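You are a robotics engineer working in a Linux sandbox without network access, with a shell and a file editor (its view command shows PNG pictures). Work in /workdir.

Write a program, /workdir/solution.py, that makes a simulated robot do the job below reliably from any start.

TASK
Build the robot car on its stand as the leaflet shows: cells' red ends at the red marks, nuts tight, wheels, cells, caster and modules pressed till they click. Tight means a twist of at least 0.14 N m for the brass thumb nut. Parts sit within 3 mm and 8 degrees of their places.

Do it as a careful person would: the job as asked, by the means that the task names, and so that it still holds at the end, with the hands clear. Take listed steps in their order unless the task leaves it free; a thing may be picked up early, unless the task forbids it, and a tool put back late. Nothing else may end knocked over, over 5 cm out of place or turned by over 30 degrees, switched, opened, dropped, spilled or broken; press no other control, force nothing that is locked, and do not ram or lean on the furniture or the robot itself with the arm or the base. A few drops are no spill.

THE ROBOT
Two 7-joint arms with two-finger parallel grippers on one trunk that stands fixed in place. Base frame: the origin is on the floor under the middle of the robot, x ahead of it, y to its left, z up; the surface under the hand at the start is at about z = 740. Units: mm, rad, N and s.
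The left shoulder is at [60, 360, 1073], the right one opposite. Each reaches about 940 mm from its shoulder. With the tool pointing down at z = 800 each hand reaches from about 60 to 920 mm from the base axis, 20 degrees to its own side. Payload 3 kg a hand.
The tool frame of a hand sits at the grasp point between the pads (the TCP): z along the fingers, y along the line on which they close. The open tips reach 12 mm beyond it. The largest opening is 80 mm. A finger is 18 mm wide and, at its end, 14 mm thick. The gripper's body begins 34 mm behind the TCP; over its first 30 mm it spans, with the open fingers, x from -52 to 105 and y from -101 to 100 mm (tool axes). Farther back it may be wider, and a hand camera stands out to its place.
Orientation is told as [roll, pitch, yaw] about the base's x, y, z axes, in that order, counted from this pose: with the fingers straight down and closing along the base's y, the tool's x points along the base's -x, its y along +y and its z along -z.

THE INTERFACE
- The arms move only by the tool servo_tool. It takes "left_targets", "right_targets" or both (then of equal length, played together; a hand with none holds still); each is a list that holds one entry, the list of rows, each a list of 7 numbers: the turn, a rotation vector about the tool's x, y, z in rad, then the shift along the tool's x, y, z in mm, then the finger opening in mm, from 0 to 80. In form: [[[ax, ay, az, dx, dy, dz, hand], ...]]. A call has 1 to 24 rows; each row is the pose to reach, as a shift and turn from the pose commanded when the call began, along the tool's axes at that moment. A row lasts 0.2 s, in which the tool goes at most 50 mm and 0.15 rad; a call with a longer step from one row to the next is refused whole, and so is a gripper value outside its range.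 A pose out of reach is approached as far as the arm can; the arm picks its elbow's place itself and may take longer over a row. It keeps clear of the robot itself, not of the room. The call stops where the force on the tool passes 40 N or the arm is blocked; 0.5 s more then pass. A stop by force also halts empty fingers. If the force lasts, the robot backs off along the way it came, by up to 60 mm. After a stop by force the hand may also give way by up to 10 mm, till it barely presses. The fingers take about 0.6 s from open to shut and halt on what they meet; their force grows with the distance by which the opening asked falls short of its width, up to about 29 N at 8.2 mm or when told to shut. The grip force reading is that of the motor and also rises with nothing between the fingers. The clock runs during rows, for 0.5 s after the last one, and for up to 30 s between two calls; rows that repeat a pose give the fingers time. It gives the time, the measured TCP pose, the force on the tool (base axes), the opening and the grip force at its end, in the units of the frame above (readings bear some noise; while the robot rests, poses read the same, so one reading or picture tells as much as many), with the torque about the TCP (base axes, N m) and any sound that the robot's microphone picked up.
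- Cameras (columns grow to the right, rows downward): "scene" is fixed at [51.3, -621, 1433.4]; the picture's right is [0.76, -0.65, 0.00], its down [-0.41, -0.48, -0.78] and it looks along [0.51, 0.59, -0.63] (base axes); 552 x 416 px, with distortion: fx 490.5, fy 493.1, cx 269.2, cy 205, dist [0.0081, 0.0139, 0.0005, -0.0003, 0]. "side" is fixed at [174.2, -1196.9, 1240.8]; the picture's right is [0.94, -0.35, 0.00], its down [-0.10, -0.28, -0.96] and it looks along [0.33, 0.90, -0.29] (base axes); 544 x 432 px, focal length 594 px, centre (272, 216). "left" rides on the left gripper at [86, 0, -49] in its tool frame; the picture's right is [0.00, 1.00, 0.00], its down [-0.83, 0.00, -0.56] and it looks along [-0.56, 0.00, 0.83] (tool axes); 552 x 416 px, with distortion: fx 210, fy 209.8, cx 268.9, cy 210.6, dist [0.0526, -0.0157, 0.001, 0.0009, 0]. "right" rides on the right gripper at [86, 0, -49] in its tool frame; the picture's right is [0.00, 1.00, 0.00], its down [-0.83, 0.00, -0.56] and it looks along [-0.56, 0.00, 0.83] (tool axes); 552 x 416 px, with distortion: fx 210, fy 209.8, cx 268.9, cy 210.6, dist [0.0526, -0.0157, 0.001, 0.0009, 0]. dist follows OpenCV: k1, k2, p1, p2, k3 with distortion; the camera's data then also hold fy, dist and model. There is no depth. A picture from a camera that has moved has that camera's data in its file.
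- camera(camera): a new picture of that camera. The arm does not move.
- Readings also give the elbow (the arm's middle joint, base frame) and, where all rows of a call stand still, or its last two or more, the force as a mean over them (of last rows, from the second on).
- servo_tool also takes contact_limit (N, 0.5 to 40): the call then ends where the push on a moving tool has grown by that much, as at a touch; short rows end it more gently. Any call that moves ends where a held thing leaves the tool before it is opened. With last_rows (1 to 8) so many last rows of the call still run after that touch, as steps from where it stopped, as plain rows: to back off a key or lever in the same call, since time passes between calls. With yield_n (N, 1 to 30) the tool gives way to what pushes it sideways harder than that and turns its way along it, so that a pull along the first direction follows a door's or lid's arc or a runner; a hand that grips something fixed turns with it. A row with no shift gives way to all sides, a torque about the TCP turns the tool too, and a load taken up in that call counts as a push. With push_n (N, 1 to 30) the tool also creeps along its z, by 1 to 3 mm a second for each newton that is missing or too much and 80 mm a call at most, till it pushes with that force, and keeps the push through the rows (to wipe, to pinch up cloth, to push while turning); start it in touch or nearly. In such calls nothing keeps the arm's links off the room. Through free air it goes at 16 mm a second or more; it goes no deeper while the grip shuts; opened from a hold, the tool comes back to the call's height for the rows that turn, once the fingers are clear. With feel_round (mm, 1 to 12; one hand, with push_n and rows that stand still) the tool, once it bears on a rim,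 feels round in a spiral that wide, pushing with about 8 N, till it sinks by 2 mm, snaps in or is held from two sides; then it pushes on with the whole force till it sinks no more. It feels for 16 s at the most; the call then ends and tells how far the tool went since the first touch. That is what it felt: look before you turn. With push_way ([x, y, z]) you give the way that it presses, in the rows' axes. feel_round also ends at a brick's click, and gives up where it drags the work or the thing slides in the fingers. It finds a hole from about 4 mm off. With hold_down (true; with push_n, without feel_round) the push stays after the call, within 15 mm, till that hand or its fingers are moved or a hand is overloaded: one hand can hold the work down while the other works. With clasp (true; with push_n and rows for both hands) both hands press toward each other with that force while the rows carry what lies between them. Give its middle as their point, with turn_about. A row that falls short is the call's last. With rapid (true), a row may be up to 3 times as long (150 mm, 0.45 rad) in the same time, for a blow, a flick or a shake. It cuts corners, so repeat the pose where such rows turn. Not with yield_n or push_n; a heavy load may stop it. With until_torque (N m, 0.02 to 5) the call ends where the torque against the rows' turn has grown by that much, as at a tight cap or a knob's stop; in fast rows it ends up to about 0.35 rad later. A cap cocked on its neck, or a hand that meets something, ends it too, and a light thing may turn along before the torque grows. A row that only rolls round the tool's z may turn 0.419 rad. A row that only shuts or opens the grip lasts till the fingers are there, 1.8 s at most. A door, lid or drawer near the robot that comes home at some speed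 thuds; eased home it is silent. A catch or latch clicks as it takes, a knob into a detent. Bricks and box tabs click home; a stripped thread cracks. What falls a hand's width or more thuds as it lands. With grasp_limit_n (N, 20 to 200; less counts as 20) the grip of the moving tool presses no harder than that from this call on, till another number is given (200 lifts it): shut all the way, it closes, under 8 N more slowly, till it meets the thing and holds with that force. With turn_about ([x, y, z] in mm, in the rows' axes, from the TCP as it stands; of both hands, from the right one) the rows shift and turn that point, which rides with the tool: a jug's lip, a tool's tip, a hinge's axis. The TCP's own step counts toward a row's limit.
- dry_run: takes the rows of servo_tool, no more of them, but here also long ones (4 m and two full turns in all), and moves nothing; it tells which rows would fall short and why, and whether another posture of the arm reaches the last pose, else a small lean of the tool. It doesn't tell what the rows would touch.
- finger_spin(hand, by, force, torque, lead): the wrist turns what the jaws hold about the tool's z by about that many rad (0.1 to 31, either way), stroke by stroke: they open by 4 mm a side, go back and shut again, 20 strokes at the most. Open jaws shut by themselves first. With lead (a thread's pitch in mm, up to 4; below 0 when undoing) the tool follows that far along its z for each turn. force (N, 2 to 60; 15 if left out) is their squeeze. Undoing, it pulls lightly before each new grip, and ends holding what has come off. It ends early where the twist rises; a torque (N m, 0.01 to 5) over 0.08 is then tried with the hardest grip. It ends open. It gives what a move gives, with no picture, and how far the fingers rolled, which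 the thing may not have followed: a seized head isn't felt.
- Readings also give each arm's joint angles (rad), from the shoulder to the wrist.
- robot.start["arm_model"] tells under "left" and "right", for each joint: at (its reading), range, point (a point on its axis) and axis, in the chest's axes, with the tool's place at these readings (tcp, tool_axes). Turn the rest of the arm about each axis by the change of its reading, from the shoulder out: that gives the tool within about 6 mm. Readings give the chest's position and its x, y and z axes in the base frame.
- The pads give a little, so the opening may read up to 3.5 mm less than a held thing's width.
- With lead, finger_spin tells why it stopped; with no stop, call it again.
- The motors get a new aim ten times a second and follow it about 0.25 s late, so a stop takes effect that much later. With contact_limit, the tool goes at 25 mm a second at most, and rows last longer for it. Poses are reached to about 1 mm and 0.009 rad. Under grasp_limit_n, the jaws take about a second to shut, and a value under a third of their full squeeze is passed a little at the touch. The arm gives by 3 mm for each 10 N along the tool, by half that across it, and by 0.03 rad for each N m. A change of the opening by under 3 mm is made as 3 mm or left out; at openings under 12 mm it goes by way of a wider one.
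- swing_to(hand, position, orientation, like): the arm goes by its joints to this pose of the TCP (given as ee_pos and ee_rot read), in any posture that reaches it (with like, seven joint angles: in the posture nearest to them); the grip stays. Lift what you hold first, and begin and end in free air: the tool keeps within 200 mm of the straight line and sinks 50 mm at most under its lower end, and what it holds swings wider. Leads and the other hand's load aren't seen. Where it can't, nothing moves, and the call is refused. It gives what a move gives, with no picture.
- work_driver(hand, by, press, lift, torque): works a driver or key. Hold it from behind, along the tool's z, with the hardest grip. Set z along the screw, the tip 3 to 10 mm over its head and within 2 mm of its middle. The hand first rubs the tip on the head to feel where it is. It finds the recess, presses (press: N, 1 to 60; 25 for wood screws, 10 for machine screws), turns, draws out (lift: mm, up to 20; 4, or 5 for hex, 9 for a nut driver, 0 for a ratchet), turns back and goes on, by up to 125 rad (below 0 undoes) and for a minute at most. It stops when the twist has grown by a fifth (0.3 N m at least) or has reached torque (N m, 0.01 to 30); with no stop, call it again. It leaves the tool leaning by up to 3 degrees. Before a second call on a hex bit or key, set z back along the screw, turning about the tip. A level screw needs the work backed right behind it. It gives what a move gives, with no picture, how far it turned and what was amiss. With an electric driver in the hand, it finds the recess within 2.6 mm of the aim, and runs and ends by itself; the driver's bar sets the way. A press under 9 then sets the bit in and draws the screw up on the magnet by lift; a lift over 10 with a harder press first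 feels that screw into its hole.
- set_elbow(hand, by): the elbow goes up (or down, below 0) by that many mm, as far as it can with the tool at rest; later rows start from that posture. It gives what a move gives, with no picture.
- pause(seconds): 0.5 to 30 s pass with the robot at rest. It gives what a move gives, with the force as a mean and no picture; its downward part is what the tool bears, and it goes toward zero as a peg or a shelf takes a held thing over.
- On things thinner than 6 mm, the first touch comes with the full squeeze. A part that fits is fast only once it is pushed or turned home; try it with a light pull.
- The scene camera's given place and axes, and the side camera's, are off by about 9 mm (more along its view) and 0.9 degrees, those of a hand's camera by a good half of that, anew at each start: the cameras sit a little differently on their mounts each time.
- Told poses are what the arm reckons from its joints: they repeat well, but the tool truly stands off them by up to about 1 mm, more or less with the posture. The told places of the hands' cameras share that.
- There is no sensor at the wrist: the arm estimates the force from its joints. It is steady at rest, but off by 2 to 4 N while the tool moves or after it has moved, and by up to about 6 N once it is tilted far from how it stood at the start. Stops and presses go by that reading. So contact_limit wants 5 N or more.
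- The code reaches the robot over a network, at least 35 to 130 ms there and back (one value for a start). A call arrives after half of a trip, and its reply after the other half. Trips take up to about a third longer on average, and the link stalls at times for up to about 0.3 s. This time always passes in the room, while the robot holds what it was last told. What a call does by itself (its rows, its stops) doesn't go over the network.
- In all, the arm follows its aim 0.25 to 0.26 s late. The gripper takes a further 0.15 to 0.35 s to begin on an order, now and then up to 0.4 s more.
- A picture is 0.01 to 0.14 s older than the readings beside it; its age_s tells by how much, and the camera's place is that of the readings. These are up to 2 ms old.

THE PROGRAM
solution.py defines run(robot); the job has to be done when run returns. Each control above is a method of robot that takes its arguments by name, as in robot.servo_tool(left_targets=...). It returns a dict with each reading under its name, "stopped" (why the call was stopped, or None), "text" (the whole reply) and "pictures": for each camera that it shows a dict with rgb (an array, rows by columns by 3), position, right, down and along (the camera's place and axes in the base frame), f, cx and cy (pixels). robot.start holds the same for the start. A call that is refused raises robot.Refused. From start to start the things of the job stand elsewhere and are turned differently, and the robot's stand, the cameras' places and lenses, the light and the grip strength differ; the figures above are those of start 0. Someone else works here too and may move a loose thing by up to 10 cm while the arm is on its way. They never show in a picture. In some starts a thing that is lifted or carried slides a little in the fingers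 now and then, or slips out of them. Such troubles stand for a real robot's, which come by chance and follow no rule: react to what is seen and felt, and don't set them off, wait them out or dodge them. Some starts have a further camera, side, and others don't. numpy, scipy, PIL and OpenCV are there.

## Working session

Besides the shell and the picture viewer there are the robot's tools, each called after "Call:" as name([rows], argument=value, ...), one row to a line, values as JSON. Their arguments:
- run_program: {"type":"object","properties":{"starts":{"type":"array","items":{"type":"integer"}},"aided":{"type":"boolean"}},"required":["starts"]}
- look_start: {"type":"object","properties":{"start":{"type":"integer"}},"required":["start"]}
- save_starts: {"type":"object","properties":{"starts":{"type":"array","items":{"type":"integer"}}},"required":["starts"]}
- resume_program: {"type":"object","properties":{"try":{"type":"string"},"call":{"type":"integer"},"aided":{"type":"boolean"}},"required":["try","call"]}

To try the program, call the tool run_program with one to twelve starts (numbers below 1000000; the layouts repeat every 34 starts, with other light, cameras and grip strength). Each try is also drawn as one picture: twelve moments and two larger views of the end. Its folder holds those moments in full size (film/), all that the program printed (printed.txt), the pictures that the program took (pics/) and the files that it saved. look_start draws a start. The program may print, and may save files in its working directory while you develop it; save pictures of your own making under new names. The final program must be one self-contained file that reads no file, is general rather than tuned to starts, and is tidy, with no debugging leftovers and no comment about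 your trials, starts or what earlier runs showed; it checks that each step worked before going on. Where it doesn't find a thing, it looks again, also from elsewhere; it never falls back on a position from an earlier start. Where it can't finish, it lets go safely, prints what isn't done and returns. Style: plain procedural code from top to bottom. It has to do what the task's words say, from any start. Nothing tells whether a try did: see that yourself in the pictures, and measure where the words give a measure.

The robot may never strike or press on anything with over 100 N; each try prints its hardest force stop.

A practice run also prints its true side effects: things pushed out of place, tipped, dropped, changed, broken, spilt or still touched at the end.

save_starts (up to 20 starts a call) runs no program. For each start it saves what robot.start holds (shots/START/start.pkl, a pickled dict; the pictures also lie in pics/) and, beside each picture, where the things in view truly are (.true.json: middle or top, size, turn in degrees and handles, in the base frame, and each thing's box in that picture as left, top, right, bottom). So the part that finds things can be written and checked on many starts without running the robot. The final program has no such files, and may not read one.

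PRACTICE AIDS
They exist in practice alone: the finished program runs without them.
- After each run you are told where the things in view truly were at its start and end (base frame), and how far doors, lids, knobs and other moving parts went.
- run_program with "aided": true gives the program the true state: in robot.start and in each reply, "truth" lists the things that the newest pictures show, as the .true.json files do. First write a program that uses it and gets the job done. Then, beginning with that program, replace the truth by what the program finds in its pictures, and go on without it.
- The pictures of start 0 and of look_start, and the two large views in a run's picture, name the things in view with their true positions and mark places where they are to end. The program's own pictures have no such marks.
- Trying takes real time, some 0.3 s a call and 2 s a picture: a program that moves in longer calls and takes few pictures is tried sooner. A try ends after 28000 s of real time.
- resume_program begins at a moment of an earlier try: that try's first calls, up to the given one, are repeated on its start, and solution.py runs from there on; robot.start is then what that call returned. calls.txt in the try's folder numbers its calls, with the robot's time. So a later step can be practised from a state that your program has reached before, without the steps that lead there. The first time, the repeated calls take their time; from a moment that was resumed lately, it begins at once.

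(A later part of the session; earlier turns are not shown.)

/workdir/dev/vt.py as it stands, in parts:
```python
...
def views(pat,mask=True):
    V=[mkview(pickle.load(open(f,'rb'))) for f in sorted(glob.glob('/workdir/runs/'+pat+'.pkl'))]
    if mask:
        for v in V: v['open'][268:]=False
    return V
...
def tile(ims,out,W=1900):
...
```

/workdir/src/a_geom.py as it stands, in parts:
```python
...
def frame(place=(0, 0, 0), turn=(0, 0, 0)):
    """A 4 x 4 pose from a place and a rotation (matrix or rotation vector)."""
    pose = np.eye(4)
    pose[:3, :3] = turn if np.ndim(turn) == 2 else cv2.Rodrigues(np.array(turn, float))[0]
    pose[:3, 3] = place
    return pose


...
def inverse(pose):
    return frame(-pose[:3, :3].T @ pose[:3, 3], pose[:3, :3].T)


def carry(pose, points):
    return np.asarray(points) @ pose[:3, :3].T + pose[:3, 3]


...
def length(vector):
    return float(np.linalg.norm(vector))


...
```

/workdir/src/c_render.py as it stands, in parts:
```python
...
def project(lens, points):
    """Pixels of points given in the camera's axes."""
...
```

View /workdir/v/sheet.png

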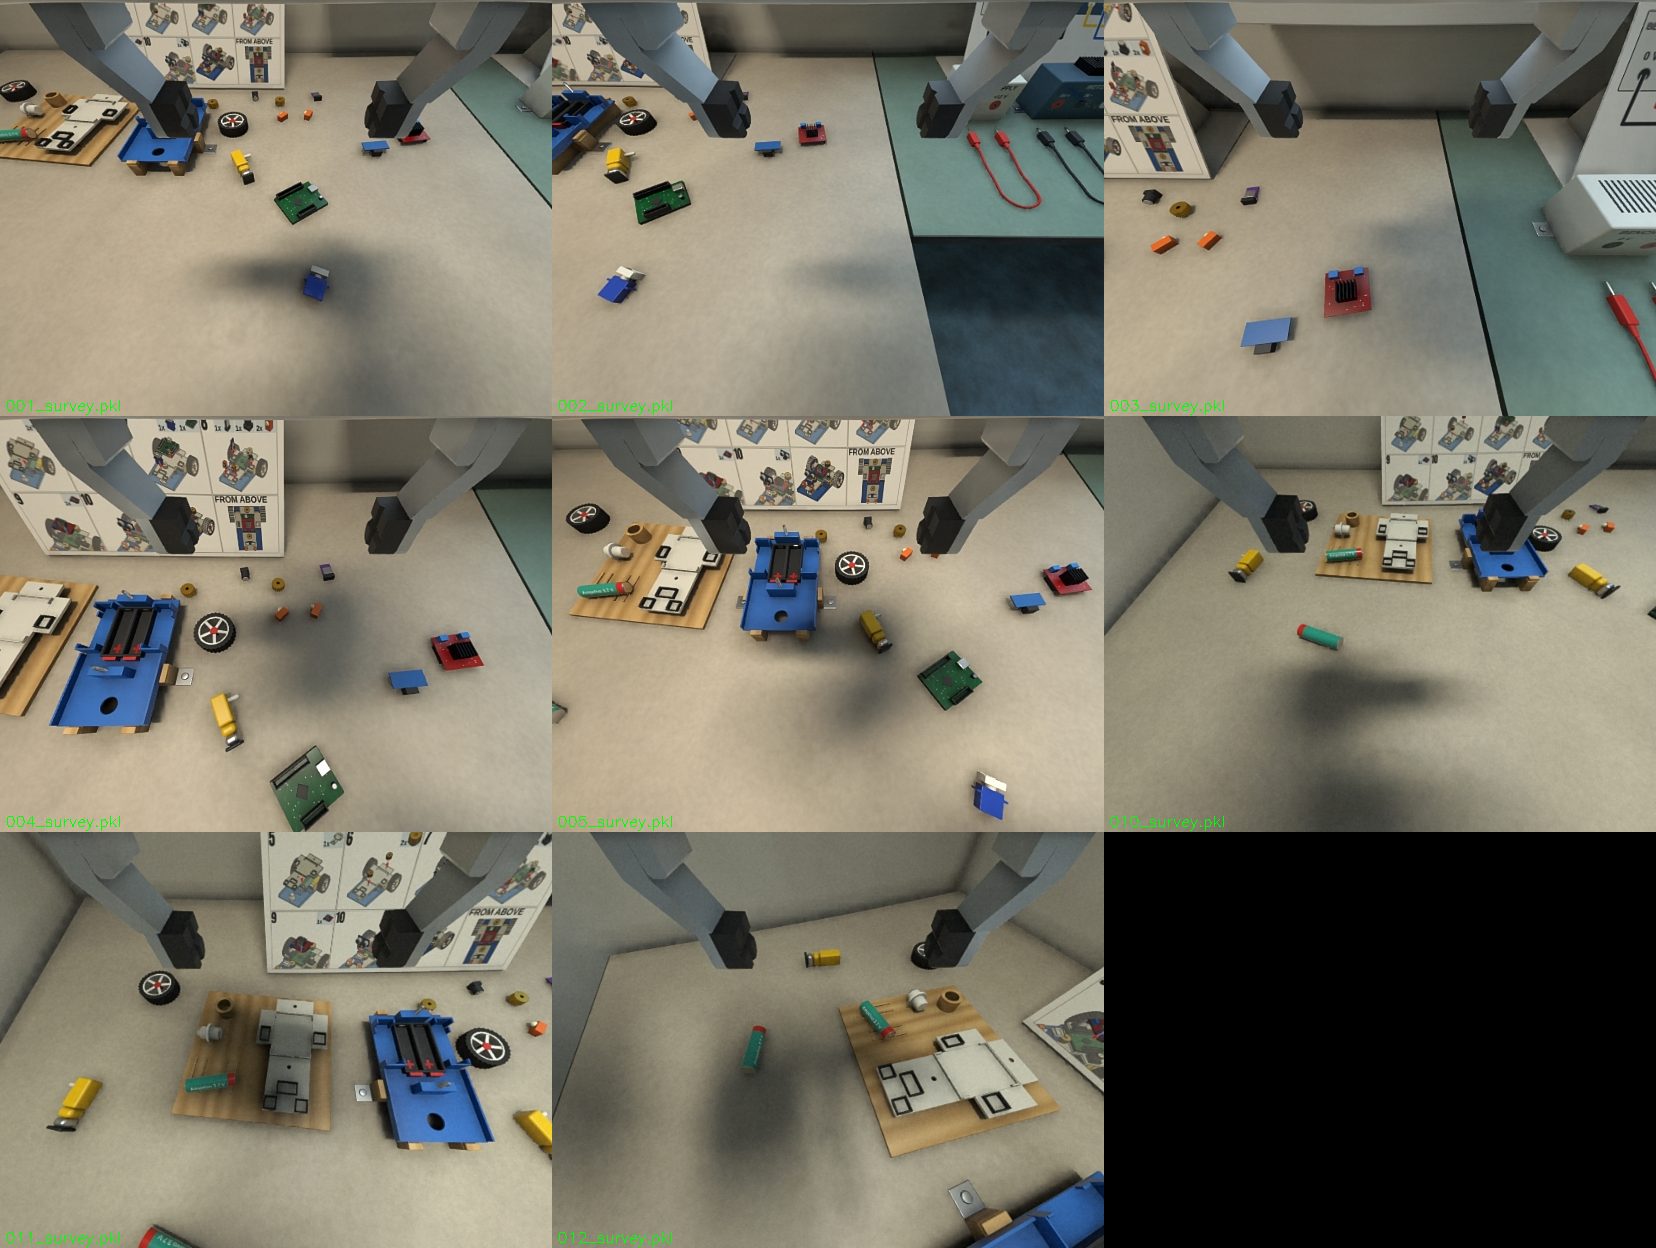

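Call:
run_program(starts=[0,2,3,4,5,6,7,8,9,10,11])

```text
start 0: the program ran to its end; ended at 67 s after 55 calls; force stops 0; side effects: none; picture: runs/010_start0/film.png
truly, at the start (base frame, mm): gear motor middle [509.0, 393.0, 751.0], turned -29.0 degrees; gear motor middle [622.0, -168.0, 751.0], turned 16.0 degrees; upper deck middle [671.0, 167.0, 762.0], turned -92.0 degrees; lithium cell middle [651.0, 301.0, 757.0], turned -120.0 degrees; lithium cell middle [486.0, 182.0, 749.0], turned -47.0 degrees; ball caster middle [709.0, 360.0, 754.0], turned -132.0 degrees; car wheel middle [618.0, 413.0, 750.0], turned -81.0 degrees; car wheel middle [756.0, -125.0, 750.0], turned 114.0 degrees; brass thumb nut middle [706.0, -212.0, 747.0], turned -146.0 degrees; brass thumb nut middle [781.0, -240.0, 747.0], turned -72.0 degrees; car controller middle [680.0, -402.0, 747.0], turned 130.0 degrees; steering servo middle [531.0, -298.0, 747.0], turned -123.0 degrees; headlamp middle [476.0, -17.0, 746.0], turned 101.0 degrees; headlamp middle [871.0, -324.0, 746.0], turned -173.0 degrees; car buzzer middle [479.0, -348.0, 747.0], turned -18.0 degrees; radio module middle [863.0, -267.0, 744.0], turned 8.0 degrees
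truly, at the end (base frame, mm): gear motor middle [509.0, 393.0, 751.0], turned -29.0 degrees; gear motor middle [622.0, -168.0, 751.0], turned 16.0 degrees; upper deck middle [671.0, 167.0, 762.0], turned -92.0 degrees; lithium cell middle [651.0, 301.0, 757.0], turned -120.0 degrees; lithium cell middle [486.0, 182.0, 749.0], turned -47.0 degrees; ball caster middle [709.0, 360.0, 754.0], turned -132.0 degrees; car wheel middle [618.0, 413.0, 750.0], turned -81.0 degrees; car wheel middle [756.0, -125.0, 750.0], turned 114.0 degrees; brass thumb nut middle [706.0, -212.0, 747.0], turned -146.0 degrees; brass thumb nut middle [781.0, -240.0, 747.0], turned -72.0 degrees; car controller middle [680.0, -402.0, 747.0], turned 130.0 degrees; steering servo middle [531.0, -298.0, 747.0], turned -123.0 degrees; headlamp middle [476.0, -17.0, 746.0], turned 101.0 degrees; headlamp middle [871.0, -324.0, 746.0], turned -173.0 degrees; car buzzer middle [479.0, -348.0, 747.0], turned -18.0 degrees; radio module middle [863.0, -267.0, 744.0], turned 8.0 degrees
[650.06051928 -30.02800083 775.        ]

start 2: the program ran to its end; ended at 69 s after 55 calls; force stops 0; side effects: none; picture: runs/010_start2/film.png
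truly, at the start (base frame, mm): gear motor middle [610.0, 334.0, 751.0], turned 26.0 degrees; gear motor middle [480.0, -109.0, 751.0], turned 35.0 degrees; upper deck middle [632.0, 88.0, 762.0], turned -79.0 degrees; lithium cell middle [457.0, 288.0, 749.0], turned 42.0 degrees; lithium cell middle [585.0, 191.0, 757.0], turned 60.0 degrees; ball caster middle [634.0, 285.0, 754.0], turned 177.0 degrees; car wheel middle [577.0, 413.0, 750.0], turned 90.0 degrees; car wheel middle [690.0, -164.0, 750.0], turned -35.0 degrees; brass thumb nut middle [792.0, -142.0, 747.0], turned 122.0 degrees; brass thumb nut middle [777.0, -220.0, 747.0], turned -146.0 degrees; car controller middle [783.0, -64.0, 747.0], turned -15.0 degrees; steering servo middle [674.0, -460.0, 747.0], turned -22.0 degrees; headlamp middle [711.0, -261.0, 746.0], turned -100.0 degrees; headlamp middle [785.0, -296.0, 746.0], turned -43.0 degrees; car buzzer middle [542.0, -505.0, 747.0], turned -45.0 degrees; radio module middle [693.0, -387.0, 744.0], turned 115.0 degrees
truly, at the end (base frame, mm): gear motor middle [610.0, 334.0, 751.0], turned 26.0 degrees; gear motor middle [480.0, -109.0, 751.0], turned 35.0 degrees; upper deck middle [632.0, 88.0, 762.0], turned -79.0 degrees; lithium cell middle [457.0, 288.0, 749.0], turned 42.0 degrees; lithium cell middle [585.0, 191.0, 757.0], turned 60.0 degrees; ball caster middle [634.0, 285.0, 754.0], turned 177.0 degrees; car wheel middle [577.0, 413.0, 750.0], turned 90.0 degrees; car wheel middle [690.0, -164.0, 750.0], turned -35.0 degrees; brass thumb nut middle [792.0, -142.0, 747.0], turned 122.0 degrees; brass thumb nut middle [777.0, -220.0, 747.0], turned -146.0 degrees; car controller middle [783.0, -64.0, 747.0], turned -15.0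 degrees; steering servo middle [674.0, -460.0, 747.0], turned -22.0 degrees; headlamp middle [711.0, -261.0, 746.0], turned -100.0 degrees; headlamp middle [785.0, -296.0, 746.0], turned -43.0 degrees; car buzzer middle [542.0, -505.0, 747.0], turned -45.0 degrees; radio module middle [693.0, -387.0, 744.0], turned 115.0 degrees
[652.04365199 -72.67140975 775.        ]

start 3: the program ran to its end; ended at 70 s after 55 calls; force stops 0; side effects: none; picture: runs/010_start3/film.png
truly, at the start (base frame, mm): gear motor middle [539.0, 467.0, 751.0], turned -33.0 degrees; gear motor middle [669.0, -163.0, 751.0], turned -22.0 degrees; upper deck middle [676.0, 202.0, 762.0], turned -112.0 degrees; lithium cell middle [679.0, 316.0, 755.0], turned 78.0 degrees; lithium cell middle [453.0, 170.0, 749.0], turned 19.0 degrees; ball caster middle [757.0, 326.0, 760.0], turned -21.0 degrees; car wheel middle [708.0, 474.0, 750.0], turned 175.0 degrees; car wheel middle [681.0, -55.0, 750.0], turned 178.0 degrees; brass thumb nut middle [777.0, 36.0, 747.0], turned 32.0 degrees; brass thumb nut middle [800.0, -39.0, 747.0], turned 141.0 degrees; car controller middle [528.0, -61.0, 747.0], turned -90.0 degrees; steering servo middle [806.0, -259.0, 747.0], turned 53.0 degrees; headlamp middle [742.0, -53.0, 746.0], turned 6.0 degrees; headlamp middle [708.0, -267.0, 746.0], turned 60.0 degrees; car buzzer middle [676.0, -314.0, 747.0], turned -94.0 degrees; radio module middle [764.0, -133.0, 744.0], turned -71.0 degrees
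truly, at the end (base frame, mm): gear motor middle [539.0, 467.0, 751.0], turned -33.0 degrees; gear motor middle [669.0, -163.0, 751.0], turned -22.0 degrees; upper deck middle [676.0, 202.0, 762.0], turned -112.0 degrees; lithium cell middle [679.0, 316.0, 755.0], turned 78.0 degrees; lithium cell middle [453.0, 170.0, 749.0], turned 19.0 degrees; ball caster middle [757.0, 326.0, 760.0], turned -21.0 degrees; car wheel middle [708.0, 474.0, 750.0], turned 175.0 degrees; car wheel middle [681.0, -55.0, 750.0], turned 178.0 degrees; brass thumb nut middle [777.0, 36.0, 747.0], turned 32.0 degrees; brass thumb nut middle [800.0, -39.0, 747.0], turned 141.0 degrees; car controller middle [528.0, -61.0, 747.0], turned -90.0 degrees; steering servo middle [806.0, -259.0, 747.0], turned 53.0 degrees; headlamp middle [742.0, -53.0, 746.0], turned 6.0 degrees; headlamp middle [708.0, -267.0, 746.0], turned 60.0 degrees; car buzzer middle [676.0, -314.0, 747.0], turned -94.0 degrees; radio module middle [764.0, -133.0, 744.0], turned -71.0 degrees
[658.83356779  35.40252451 775.        ]

start 4: the program ran to its end; ended at 69 s after 55 calls; force stops 0; side effects: none; picture: runs/010_start4/film.png
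truly, at the start (base frame, mm): gear motor middle [643.0, 350.0, 751.0], turned -2.0 degrees; gear motor middle [568.0, -222.0, 751.0], turned -17.0 degrees; upper deck middle [557.0, 136.0, 762.0], turned -99.0 degrees; lithium cell middle [533.0, 270.0, 755.0], turned -99.0 degrees; lithium cell middle [526.0, 226.0, 755.0], turned -99.0 degrees; ball caster middle [629.0, 296.0, 754.0], turned 89.0 degrees; car wheel middle [787.0, 328.0, 750.0], turned 98.0 degrees; car wheel middle [680.0, -173.0, 750.0], turned -107.0 degrees; brass thumb nut middle [786.0, -98.0, 747.0], turned -94.0 degrees; brass thumb nut middle [811.0, -255.0, 747.0], turned 130.0 degrees; car controller middle [471.0, -145.0, 747.0], turned 124.0 degrees; steering servo middle [708.0, -300.0, 747.0], turned 58.0 degrees; headlamp middle [606.0, -463.0, 746.0], turned 24.0 degrees; headlamp middle [796.0, -305.0, 746.0], turned 176.0 degrees; car buzzer middle [646.0, -377.0, 747.0], turned -127.0 degrees; radio module middle [842.0, -376.0, 744.0], turned 65.0 degrees
truly, at the end (base frame, mm): gear motor middle [643.0, 350.0, 751.0], turned -2.0 degrees; gear motor middle [568.0, -222.0, 751.0], turned -17.0 degrees; upper deck middle [557.0, 136.0, 762.0], turned -99.0 degrees; lithium cell middle [533.0, 270.0, 755.0], turned -99.0 degrees; lithium cell middle [526.0, 226.0, 755.0], turned -99.0 degrees; ball caster middle [629.0, 296.0, 754.0], turned 89.0 degrees; car wheel middle [787.0, 328.0, 750.0], turned 98.0 degrees; car wheel middle [680.0, -173.0, 750.0], turned -107.0 degrees; brass thumb nut middle [786.0, -98.0, 747.0], turned -94.0 degrees; brass thumb nut middle [811.0, -255.0, 747.0], turned 130.0 degrees; car controller middle [471.0, -145.0, 747.0], turned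 124.0 degrees; steering servo middle [708.0, -300.0, 747.0], turned 58.0 degrees; headlamp middle [606.0, -463.0, 746.0], turned 24.0 degrees; headlamp middle [796.0, -305.0, 746.0], turned 176.0 degrees; car buzzer middle [646.0, -377.0, 747.0], turned -127.0 degrees; radio module middle [842.0, -376.0, 744.0], turned 65.0 degrees
[647.24098726 -67.12985311 775.        ]

start 5: the program ran to its end; ended at 64 s after 55 calls; force stops 0; side effects: none; picture: runs/010_start5/film.png
truly, at the start (base frame, mm): gear motor middle [589.0, 325.0, 751.0], turned 17.0 degrees; gear motor middle [553.0, -253.0, 751.0], turned -3.0 degrees; upper deck middle [679.0, 96.0, 762.0], turned -92.0 degrees; lithium cell middle [506.0, 236.0, 749.0], turned 10.0 degrees; lithium cell middle [683.0, 180.0, 756.0], turned 107.0 degrees; ball caster middle [745.0, 203.0, 765.0], turned -92.0 degrees; car wheel middle [754.0, 384.0, 750.0], turned -170.0 degrees; car wheel middle [660.0, -264.0, 750.0], turned -124.0 degrees; brass thumb nut middle [695.0, -160.0, 747.0], turned 48.0 degrees; brass thumb nut middle [696.0, -390.0, 747.0], turned 152.0 degrees; car controller middle [358.0, -358.0, 747.0], turned -12.0 degrees; steering servo middle [431.0, -298.0, 747.0], turned -43.0 degrees; headlamp middle [577.0, -169.0, 746.0], turned 2.0 degrees; headlamp middle [486.0, -381.0, 746.0], turned -99.0 degrees; car buzzer middle [764.0, -418.0, 747.0], turned -174.0 degrees; radio module middle [785.0, -303.0, 744.0], turned -30.0 degrees
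truly, at the end (base frame, mm): gear motor middle [589.0, 325.0, 751.0], turned 17.0 degrees; gear motor middle [553.0, -253.0, 751.0], turned -3.0 degrees; upper deck middle [679.0, 96.0, 762.0], turned -92.0 degrees; lithium cell middle [506.0, 236.0, 749.0], turned 10.0 degrees; lithium cell middle [683.0, 180.0, 756.0], turned 107.0 degrees; ball caster middle [745.0, 203.0, 765.0], turned -92.0 degrees; car wheel middle [754.0, 384.0, 750.0], turned -170.0 degrees; car wheel middle [660.0, -264.0, 750.0], turned -124.0 degrees; brass thumb nut middle [695.0, -160.0, 747.0], turned 48.0 degrees; brass thumb nut middle [696.0, -390.0, 747.0], turned 152.0 degrees; car controller middle [358.0, -358.0, 747.0], turned -12.0 degrees; steering servo middle [431.0, -298.0, 747.0], turned -43.0 degrees; headlamp middle [577.0, -169.0, 746.0], turned 2.0 degrees; headlamp middle [486.0, -381.0, 746.0], turned -99.0 degrees; car buzzer middle [764.0, -418.0, 747.0], turned -174.0 degrees; radio module middle [785.0, -303.0, 744.0], turned -30.0 degrees
[658.60441943 -70.69090514 775.        ]

start 6: the program ran to its end; ended at 72 s after 55 calls; force stops 0; side effects: none; picture: runs/010_start6/film.png
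truly, at the start (base frame, mm): gear motor middle [524.0, 342.0, 751.0], turned -15.0 degrees; gear motor middle [618.0, -169.0, 751.0], turned 33.0 degrees; upper deck middle [647.0, 124.0, 762.0], turned -90.0 degrees; lithium cell middle [417.0, 243.0, 749.0], turned -150.0 degrees; lithium cell middle [632.0, 234.0, 756.0], turned -25.0 degrees; ball caster middle [709.0, 234.0, 765.0], turned -90.0 degrees; car wheel middle [847.0, 378.0, 750.0], turned 8.0 degrees; car wheel middle [713.0, -135.0, 750.0], turned -14.0 degrees; brass thumb nut middle [776.0, -204.0, 747.0], turned 115.0 degrees; brass thumb nut middle [787.0, -259.0, 747.0], turned 77.0 degrees; car controller middle [715.0, -375.0, 747.0], turned -83.0 degrees; steering servo middle [442.0, -8.0, 747.0], turned 11.0 degrees; headlamp middle [636.0, -382.0, 746.0], turned -103.0 degrees; headlamp middle [739.0, -281.0, 746.0], turned 66.0 degrees; car buzzer middle [875.0, -316.0, 747.0], turned 170.0 degrees; radio module middle [929.0, -310.0, 744.0], turned 59.0 degrees
truly, at the end (base frame, mm): gear motor middle [524.0, 342.0, 751.0], turned -15.0 degrees; gear motor middle [618.0, -169.0, 751.0], turned 33.0 degrees; upper deck middle [647.0, 124.0, 762.0], turned -90.0 degrees; lithium cell middle [417.0, 243.0, 749.0], turned -150.0 degrees; lithium cell middle [632.0, 234.0, 756.0], turned -25.0 degrees; ball caster middle [709.0, 234.0, 765.0], turned -90.0 degrees; car wheel middle [847.0, 378.0, 750.0], turned 8.0 degrees; car wheel middle [713.0, -135.0, 750.0], turned -14.0 degrees; brass thumb nut middle [776.0, -204.0, 747.0], turned 115.0 degrees; brass thumb nut middle [787.0, -259.0, 747.0], turned 77.0 degrees; car controller middle [715.0, -375.0, 747.0], turned -83.0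 degrees; steering servo middle [442.0, -8.0, 747.0], turned 11.0 degrees; headlamp middle [636.0, -382.0, 746.0], turned -103.0 degrees; headlamp middle [739.0, -281.0, 746.0], turned 66.0 degrees; car buzzer middle [875.0, -316.0, 747.0], turned 170.0 degrees; radio module middle [929.0, -310.0, 744.0], turned 59.0 degrees
[646.58936981 -15.7957027  775.        ]

start 7: the program ran to its end; ended at 64 s after 55 calls; force stops 0; side effects: none; picture: runs/010_start7/film.png
truly, at the start (base frame, mm): gear motor middle [644.0, 439.0, 751.0], turned -14.0 degrees; gear motor middle [602.0, -66.0, 751.0], turned -16.0 degrees; upper deck middle [666.0, 243.0, 762.0], turned -95.0 degrees; lithium cell middle [598.0, 358.0, 756.0], turned 39.0 degrees; lithium cell middle [456.0, 338.0, 749.0], turned 127.0 degrees; ball caster middle [710.0, 349.0, 760.0], turned -61.0 degrees; car wheel middle [540.0, 523.0, 750.0], turned -133.0 degrees; car wheel middle [689.0, -130.0, 750.0], turned -71.0 degrees; brass thumb nut middle [772.0, -11.0, 747.0], turned -119.0 degrees; brass thumb nut middle [800.0, -180.0, 747.0], turned -169.0 degrees; car controller middle [553.0, -256.0, 747.0], turned -47.0 degrees; steering servo middle [443.0, 5.0, 747.0], turned 175.0 degrees; headlamp middle [506.0, -371.0, 746.0], turned -150.0 degrees; headlamp middle [626.0, -295.0, 746.0], turned 104.0 degrees; car buzzer middle [743.0, -56.0, 747.0], turned -121.0 degrees; radio module middle [855.0, -282.0, 744.0], turned 65.0 degrees
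truly, at the end (base frame, mm): gear motor middle [644.0, 439.0, 751.0], turned -14.0 degrees; gear motor middle [602.0, -66.0, 751.0], turned -16.0 degrees; upper deck middle [666.0, 243.0, 762.0], turned -95.0 degrees; lithium cell middle [598.0, 358.0, 756.0], turned 39.0 degrees; lithium cell middle [456.0, 338.0, 749.0], turned 127.0 degrees; ball caster middle [710.0, 349.0, 760.0], turned -61.0 degrees; car wheel middle [540.0, 523.0, 750.0], turned -133.0 degrees; car wheel middle [689.0, -130.0, 750.0], turned -71.0 degrees; brass thumb nut middle [772.0, -11.0, 747.0], turned -119.0 degrees; brass thumb nut middle [800.0, -180.0, 747.0], turned -169.0 degrees; car controller middle [553.0, -256.0, 747.0], turned -47.0 degrees; steering servo middle [443.0, 5.0, 747.0], turned 175.0 degrees; headlamp middle [506.0, -371.0, 746.0], turned -150.0 degrees; headlamp middle [626.0, -295.0, 746.0], turned 104.0 degrees; car buzzer middle [743.0, -56.0, 747.0], turned -121.0 degrees; radio module middle [855.0, -282.0, 744.0], turned 65.0 degrees
[653.78588248  30.43912319 775.        ]

start 8: the program ran to its end; ended at 69 s after 55 calls; force stops 0; side effects: none; picture: runs/010_start8/film.png
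truly, at the start (base frame, mm): gear motor middle [657.0, 399.0, 751.0], turned 6.0 degrees; gear motor middle [561.0, -60.0, 751.0], turned 4.0 degrees; upper deck middle [628.0, 185.0, 762.0], turned -86.0 degrees; lithium cell middle [626.0, 370.0, 749.0], turned 86.0 degrees; lithium cell middle [578.0, 265.0, 755.0], turned -86.0 degrees; ball caster middle [645.0, 269.0, 760.0], turned 74.0 degrees; car wheel middle [683.0, 488.0, 750.0], turned -60.0 degrees; car wheel middle [725.0, -167.0, 750.0], turned -32.0 degrees; brass thumb nut middle [725.0, -233.0, 747.0], turned 179.0 degrees; brass thumb nut middle [818.0, -135.0, 747.0], turned -126.0 degrees; car controller middle [617.0, -436.0, 747.0], turned 52.0 degrees; steering servo middle [825.0, -349.0, 747.0], turned -178.0 degrees; headlamp middle [640.0, -257.0, 746.0], turned 129.0 degrees; headlamp middle [499.0, -336.0, 746.0], turned 113.0 degrees; car buzzer middle [840.0, -13.0, 747.0], turned -80.0 degrees; radio module middle [921.0, -342.0, 744.0], turned 58.0 degrees
truly, at the end (base frame, mm): gear motor middle [657.0, 399.0, 751.0], turned 6.0 degrees; gear motor middle [561.0, -60.0, 751.0], turned 4.0 degrees; upper deck middle [628.0, 185.0, 762.0], turned -86.0 degrees; lithium cell middle [626.0, 370.0, 749.0], turned 86.0 degrees; lithium cell middle [578.0, 265.0, 755.0], turned -86.0 degrees; ball caster middle [645.0, 269.0, 760.0], turned 74.0 degrees; car wheel middle [683.0, 488.0, 750.0], turned -60.0 degrees; car wheel middle [725.0, -167.0, 750.0], turned -32.0 degrees; brass thumb nut middle [725.0, -233.0, 747.0], turned 179.0 degrees; brass thumb nut middle [818.0, -135.0, 747.0], turned -126.0 degrees; car controller middle [617.0, -436.0, 747.0], turned 52.0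 degrees; steering servo middle [825.0, -349.0, 747.0], turned -178.0 degrees; headlamp middle [640.0, -257.0, 746.0], turned 129.0 degrees; headlamp middle [499.0, -336.0, 746.0], turned 113.0 degrees; car buzzer middle [840.0, -13.0, 747.0], turned -80.0 degrees; radio module middle [921.0, -342.0, 744.0], turned 58.0 degrees
[691.63567597 -19.87441692 775.        ]

start 9: the program ran to its end; ended at 62 s after 52 calls; force stops 0; side effects: none; picture: runs/010_start9/film.png
truly, at the start (base frame, mm): gear motor middle [569.0, 477.0, 751.0], turned 14.0 degrees; gear motor middle [702.0, -139.0, 751.0], turned -3.0 degrees; upper deck middle [658.0, 258.0, 762.0], turned -100.0 degrees; lithium cell middle [549.0, 434.0, 749.0], turned 125.0 degrees; lithium cell middle [692.0, 346.0, 755.0], turned -54.0 degrees; ball caster middle [745.0, 387.0, 760.0], turned 107.0 degrees; car wheel middle [720.0, 490.0, 750.0], turned 169.0 degrees; car wheel middle [733.0, -44.0, 750.0], turned 95.0 degrees; brass thumb nut middle [817.0, -8.0, 747.0], turned -119.0 degrees; brass thumb nut middle [834.0, -56.0, 747.0], turned -117.0 degrees; car controller middle [497.0, -120.0, 747.0], turned -164.0 degrees; steering servo middle [663.0, -61.0, 747.0], turned 140.0 degrees; headlamp middle [599.0, -152.0, 746.0], turned -148.0 degrees; headlamp middle [590.0, -220.0, 746.0], turned 79.0 degrees; car buzzer middle [670.0, -260.0, 747.0], turned -122.0 degrees; radio module middle [907.0, -177.0, 744.0], turned -80.0 degrees
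truly, at the end (base frame, mm): gear motor middle [569.0, 477.0, 751.0], turned 14.0 degrees; gear motor middle [702.0, -139.0, 751.0], turned -3.0 degrees; upper deck middle [658.0, 258.0, 762.0], turned -100.0 degrees; lithium cell middle [549.0, 434.0, 749.0], turned 125.0 degrees; lithium cell middle [692.0, 346.0, 755.0], turned -54.0 degrees; ball caster middle [745.0, 387.0, 760.0], turned 107.0 degrees; car wheel middle [720.0, 490.0, 750.0], turned 169.0 degrees; car wheel middle [733.0, -44.0, 750.0], turned 95.0 degrees; brass thumb nut middle [817.0, -8.0, 747.0], turned -119.0 degrees; brass thumb nut middle [834.0, -56.0, 747.0], turned -117.0 degrees; car controller middle [497.0, -120.0, 747.0], turned -164.0 degrees; steering servo middle [663.0, -61.0, 747.0], turned 140.0 degrees; headlamp middle [599.0, -152.0, 746.0], turned -148.0 degrees; headlamp middle [590.0, -220.0, 746.0], turned 79.0 degrees; car buzzer middle [670.0, -260.0, 747.0], turned -122.0 degrees; radio module middle [907.0, -177.0, 744.0], turned -80.0 degrees
[702.7173861   78.01790642 775.        ]
unreachable right [704.18847584  86.36087091 862.27684159] 80

start 10: the program ran to its end; ended at 68 s after 55 calls; force stops 0; side effects: none; picture: runs/010_start10/film.png
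truly, at the start (base frame, mm): gear motor middle [565.0, 379.0, 751.0], turned 14.0 degrees; gear motor middle [556.0, -150.0, 751.0], turned -25.0 degrees; upper deck middle [708.0, 162.0, 762.0], turned -86.0 degrees; lithium cell middle [496.0, 323.0, 749.0], turned -172.0 degrees; lithium cell middle [657.0, 242.0, 755.0], turned -86.0 degrees; ball caster middle [738.0, 296.0, 760.0], turned 117.0 degrees; car wheel middle [667.0, 499.0, 750.0], turned 78.0 degrees; car wheel middle [673.0, -164.0, 750.0], turned -105.0 degrees; brass thumb nut middle [786.0, -177.0, 747.0], turned -38.0 degrees; brass thumb nut middle [782.0, -322.0, 747.0], turned -138.0 degrees; car controller middle [588.0, -311.0, 747.0], turned 28.0 degrees; steering servo middle [420.0, -290.0, 747.0], turned 120.0 degrees; headlamp middle [764.0, -258.0, 746.0], turned -110.0 degrees; headlamp middle [390.0, -408.0, 746.0], turned 52.0 degrees; car buzzer middle [776.0, -100.0, 747.0], turned -62.0 degrees; radio module middle [824.0, -446.0, 744.0], turned 26.0 degrees
truly, at the end (base frame, mm): gear motor middle [565.0, 379.0, 751.0], turned 14.0 degrees; gear motor middle [556.0, -150.0, 751.0], turned -25.0 degrees; upper deck middle [708.0, 162.0, 762.0], turned -86.0 degrees; lithium cell middle [496.0, 323.0, 749.0], turned -172.0 degrees; lithium cell middle [657.0, 242.0, 755.0], turned -86.0 degrees; ball caster middle [738.0, 296.0, 760.0], turned 117.0 degrees; car wheel middle [667.0, 499.0, 750.0], turned 78.0 degrees; car wheel middle [673.0, -164.0, 750.0], turned -105.0 degrees; brass thumb nut middle [786.0, -177.0, 747.0], turned -38.0 degrees; brass thumb nut middle [782.0, -322.0, 747.0], turned -138.0 degrees; car controller middle [588.0, -311.0, 747.0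], turned 28.0 degrees; steering servo middle [420.0, -290.0, 747.0], turned 120.0 degrees; headlamp middle [764.0, -258.0, 746.0], turned -110.0 degrees; headlamp middle [390.0, -408.0, 746.0], turned 52.0 degrees; car buzzer middle [776.0, -100.0, 747.0], turned -62.0 degrees; radio module middle [824.0, -446.0, 744.0], turned 26.0 degrees
[648.67659352 -21.62995636 775.        ]

start 11: the program ran to its end; ended at 70 s after 55 calls; force stops 0; side effects: none; picture: runs/010_start11/film.png
truly, at the start (base frame, mm): gear motor middle [589.0, 349.0, 751.0], turned 7.0 degrees; gear motor middle [585.0, -223.0, 751.0], turned -7.0 degrees; upper deck middle [636.0, 95.0, 762.0], turned -107.0 degrees; lithium cell middle [599.0, 259.0, 755.0], turned -20.0 degrees; lithium cell middle [617.0, 188.0, 755.0], turned -107.0 degrees; ball caster middle [713.0, 219.0, 760.0], turned 59.0 degrees; car wheel middle [748.0, 393.0, 750.0], turned 23.0 degrees; car wheel middle [585.0, -339.0, 750.0], turned 171.0 degrees; brass thumb nut middle [713.0, -224.0, 747.0], turned -116.0 degrees; brass thumb nut middle [770.0, -224.0, 747.0], turned -63.0 degrees; car controller middle [477.0, -221.0, 747.0], turned 52.0 degrees; steering servo middle [837.0, -377.0, 747.0], turned 144.0 degrees; headlamp middle [775.0, -175.0, 746.0], turned -103.0 degrees; headlamp middle [660.0, -176.0, 746.0], turned -32.0 degrees; car buzzer middle [790.0, -32.0, 747.0], turned 60.0 degrees; radio module middle [895.0, -493.0, 744.0], turned -94.0 degrees
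truly, at the end (base frame, mm): gear motor middle [589.0, 349.0, 751.0], turned 7.0 degrees; gear motor middle [585.0, -223.0, 751.0], turned -7.0 degrees; upper deck middle [636.0, 95.0, 762.0], turned -107.0 degrees; lithium cell middle [599.0, 259.0, 755.0], turned -20.0 degrees; lithium cell middle [617.0, 188.0, 755.0], turned -107.0 degrees; ball caster middle [713.0, 219.0, 760.0], turned 59.0 degrees; car wheel middle [748.0, 393.0, 750.0], turned 23.0 degrees; car wheel middle [585.0, -339.0, 750.0], turned 171.0 degrees; brass thumb nut middle [713.0, -224.0, 747.0], turned -116.0 degrees; brass thumb nut middle [770.0, -224.0, 747.0], turned -63.0 degrees; car controller middle [477.0, -221.0, 747.0], turned 52.0 degrees; steering servo middle [837.0, -377.0, 747.0], turned 144.0 degrees; headlamp middle [775.0, -175.0, 746.0], turned -103.0 degrees; headlamp middle [660.0, -176.0, 746.0], turned -32.0 degrees; car buzzer middle [790.0, -32.0, 747.0], turned 60.0 degrees; radio module middle [895.0, -493.0, 744.0], turned -94.0 degrees
[653.52261664 -73.3202708  775.        ]
```

```bash
cd /workdir; export OMP_NUM_THREADS=1 OPENBLAS_NUM_THREADS=1; cp -r runs/009_start1 runs/010_start1
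cat > dev/mosaic.py <<'E'
from vt import *
def mos(s,res=2.5):
    xs=np.arange(1100,250,-res);ys=np.arange(800,-750,-res);Xg,Yg=np.meshgrid(xs,ys,indexing='ij');P=np.stack([Xg,Yg,0*Xg+740],-1).reshape(-1,3)
    best=np.zeros(len(P));out=np.zeros((len(P),3),np.uint8)
    for v in views(f'010_start{s}/*survey',False):
        c=carry(inverse(v['told']),P);uv=project(v['lens'],c);u,w=uv.T
        ok=(c[:,2]>20)&(u>2)&(u<549)&(w>2)&(w<395)&(np.abs(c[:,:2]/c[:,2:]).max(1)<1.55)
        fing=(w>262)&(np.abs(u-269)>75-(0))&(np.abs(u-269)<150+(w-262)*1.0)&(np.abs(u-269)>75+(w-325)*0.9)
        sc=ok*~fing*(v['told'][2,3]-740)/np.linalg.norm(c,axis=1)**2
        m=sc>best;best[m]=sc[m]
        img=cv2.remap(v['p']['rgb'],u.reshape(Xg.shape).astype(np.float32),w.reshape(Xg.shape).astype(np.float32),cv2.INTER_LINEAR).reshape(-1,3);out[m]=img[m]
    out=out.reshape(*Xg.shape,3)[:,:,::-1].copy()
    for x in range(300,1101,100): r=int((1100-x)/res);cv2.line(out,(0,r),(8,r),(0,255,0));cv2.putText(out,str(x),(10,r+4),0,.35,(0,255,255))
    for y in range(-700,801,100): c=int((800-y)/res);cv2.line(out,(c,out.shape[0]-8),(c,out.shape[0]),(0,255,0));cv2.putText(out,str(y),(c-12,out.shape[0]-10),0,.35,(0,255,255))
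    cv2.putText(out,str(s),(300,20),0,.7,(0,0,255),2)
    return out
tile([mos(s) for s in range(12)],'mos',1900)
E
cd dev; python mosaic.py
```

```text
(no output)
```

View /workdir/v/mos.png

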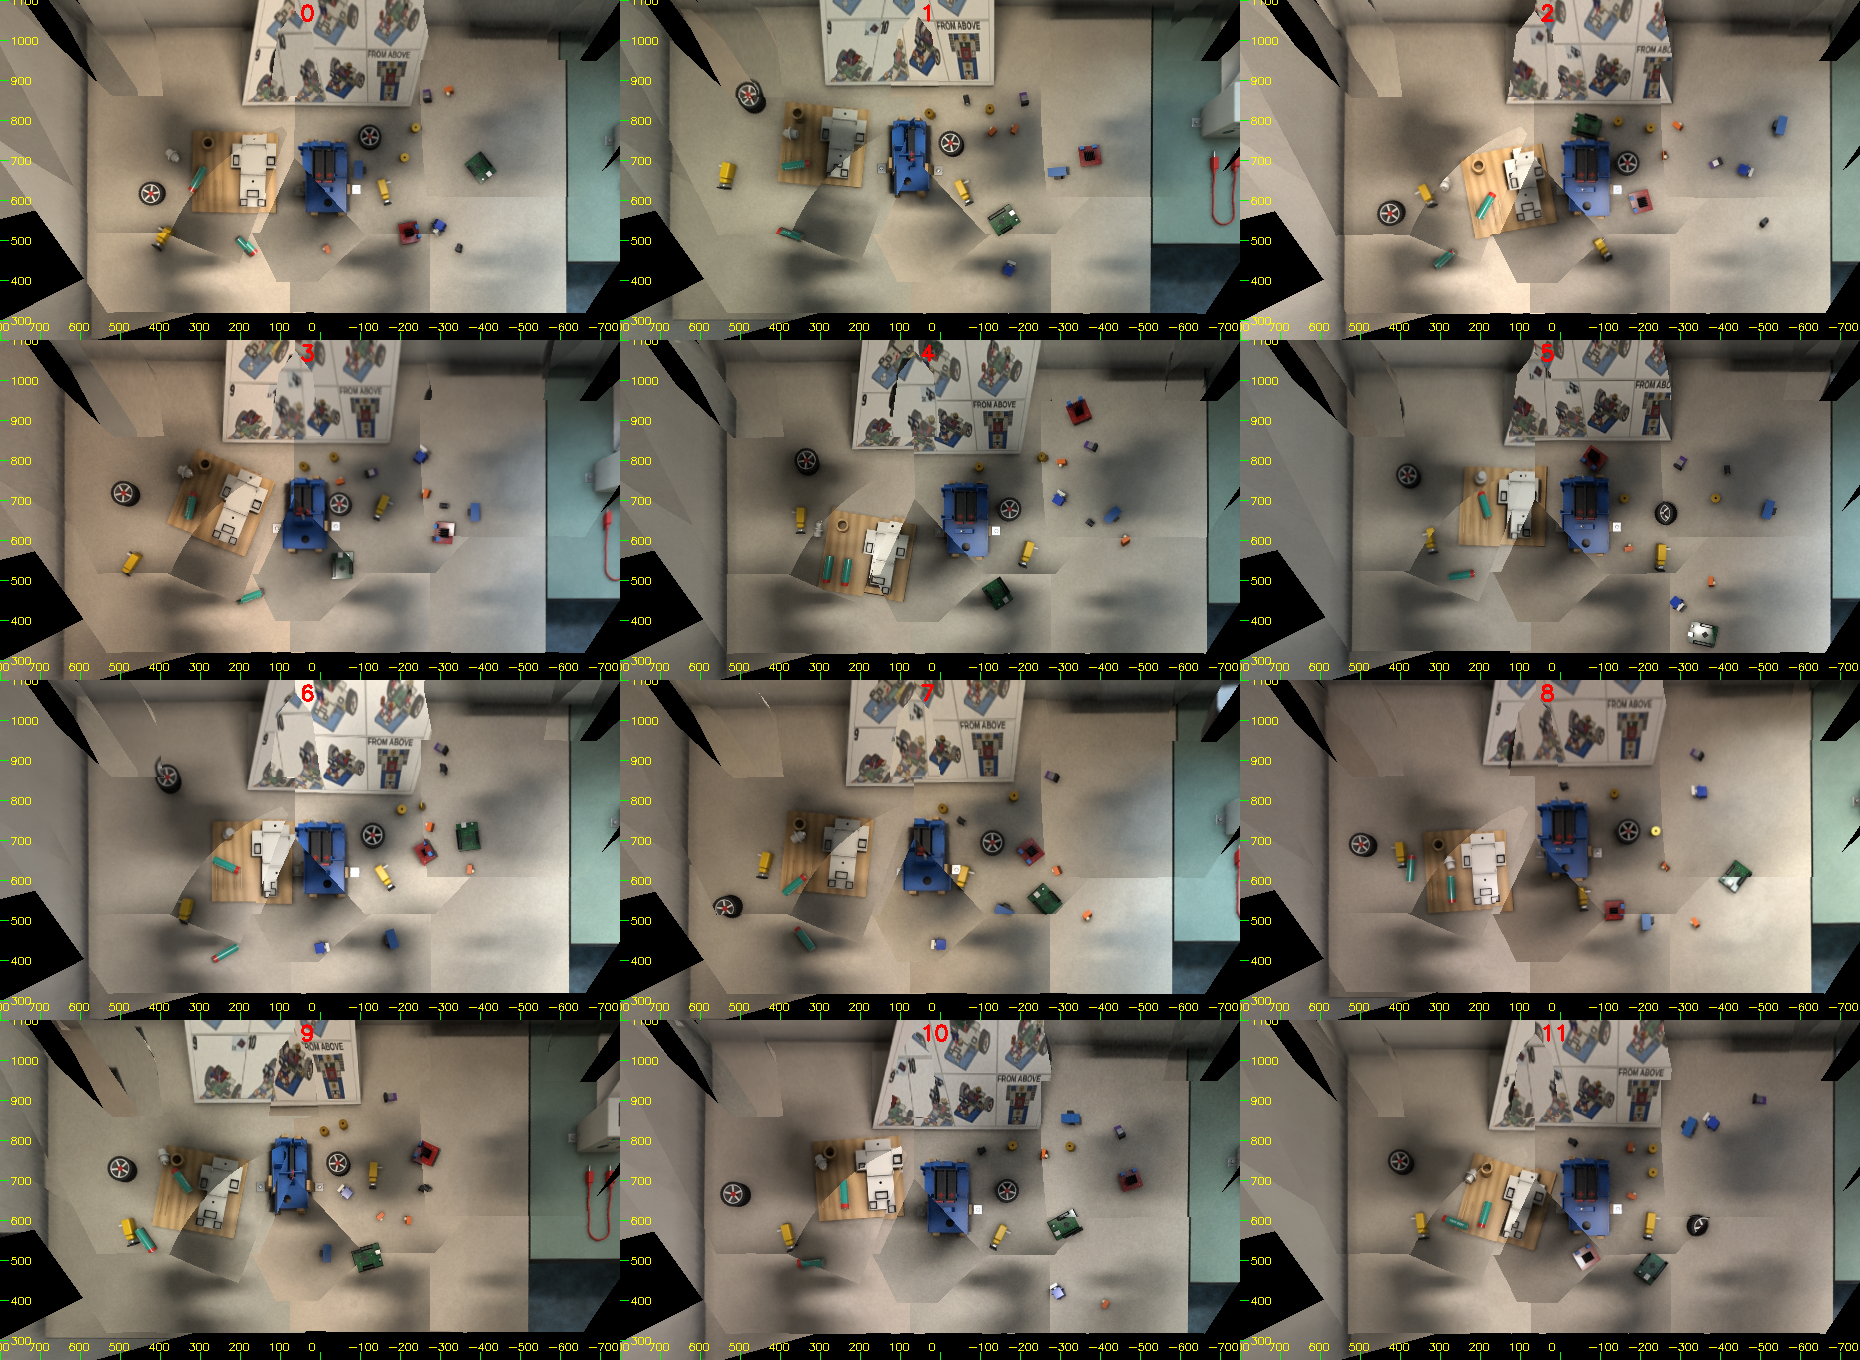

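```bash
cd /workdir; export OMP_NUM_THREADS=1 OPENBLAS_NUM_THREADS=1
ls runs/007_start0/pics | head -20; cat runs/007_start0/calls.txt | head -5; ls runs/009_start1/pics | wc -l
cat > dev/d0.py <<'E'
import sys,glob,pickle,time,json
for f in ('a_geom','b_models','c_render'): exec(open(f'/workdir/src/{f}.py').read())
np.set_printoptions(precision=2,suppress=True,linewidth=170)
N=frame((86,0,-49),Rotation.from_matrix(np.array([[0,1,0],[-.8268,0,-.5625],[-.5625,0,.8268]]).T).as_matrix())
def load(s,pat):
    return [pickle.load(open(f,'rb')) for f in sorted(glob.glob(f'/workdir/runs/010_start{s}/*{pat}.pkl'))]
def truth(s): return json.load(open(f'/workdir/shots/{s%34}/pics/000_scene.true.json'))['things']
E
cd dev; python - <<'E'
from d0 import *
ims=[]
for s in (0,3,6,9):
  row=[]
  for h in('left','right'):
    P=[p for p in load(s,'survey') if p['hand']==h]
    row.append(np.median([p['rgb'] for p in P],0)[240:].astype(np.uint8)[::-1,::-1,::-1])
  ims.append(np.hstack(row))
cv2.imwrite('../v/a.png',np.vstack(ims))
for s in range(12):
    L=pickle.load(open(f'/workdir/runs/010_start{s}/log.pk','rb'))
    print(s,'t/dq',np.polyfit([np.abs(l[5]-l[4]).max() for l in L],[l[3] for l in L],1),'err',np.max([length(l[6]) for l in L]).round(1),np.max([length(l[7]) for l in L]).round(1), np.median([length(l[7]) for l in L]).round(2))
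print(P[0].keys())
E
```

```text
000_left.json
000_left.png
000_right.json
000_right.png
000_scene.json
000_scene.png
000_side.json
000_side.png
1 1.6 s servo_tool
2 4.2 s swing_to
3 5.8 s servo_tool
4 7.7 s servo_tool
5 8.7 s servo_tool
42
0 t/dq [1.12 1.3 ] err 2.3 2.3 0.48
1 t/dq [1.24 1.25] err 1.2 1.5 0.55
2 t/dq [1.15 1.31] err 1.8 2.1 0.45
3 t/dq [1.07 1.47] err 1.3 1.3 0.54
4 t/dq [1.1  1.38] err 1.1 1.7 0.46
5 t/dq [1.34 0.96] err 1.0 0.6 0.39
6 t/dq [1.16 1.42] err 1.3 1.2 0.42
7 t/dq [1.21 1.12] err 1.9 1.8 0.55
8 t/dq [1.3  1.18] err 1.2 0.8 0.49
9 t/dq [1.16 1.2 ] err 0.9 1.1 0.37
10 t/dq [1.19 1.25] err 1.3 0.9 0.37
11 t/dq [1.2  1.31] err 0.9 1.0 0.46
dict_keys(['position', 'right', 'down', 'along', 'f', 'cx', 'cy', 'fy', 'dist', 'model', 'age_s', 'rgb', 'tool', 'q', 'gap', 'hand', 't'])
```

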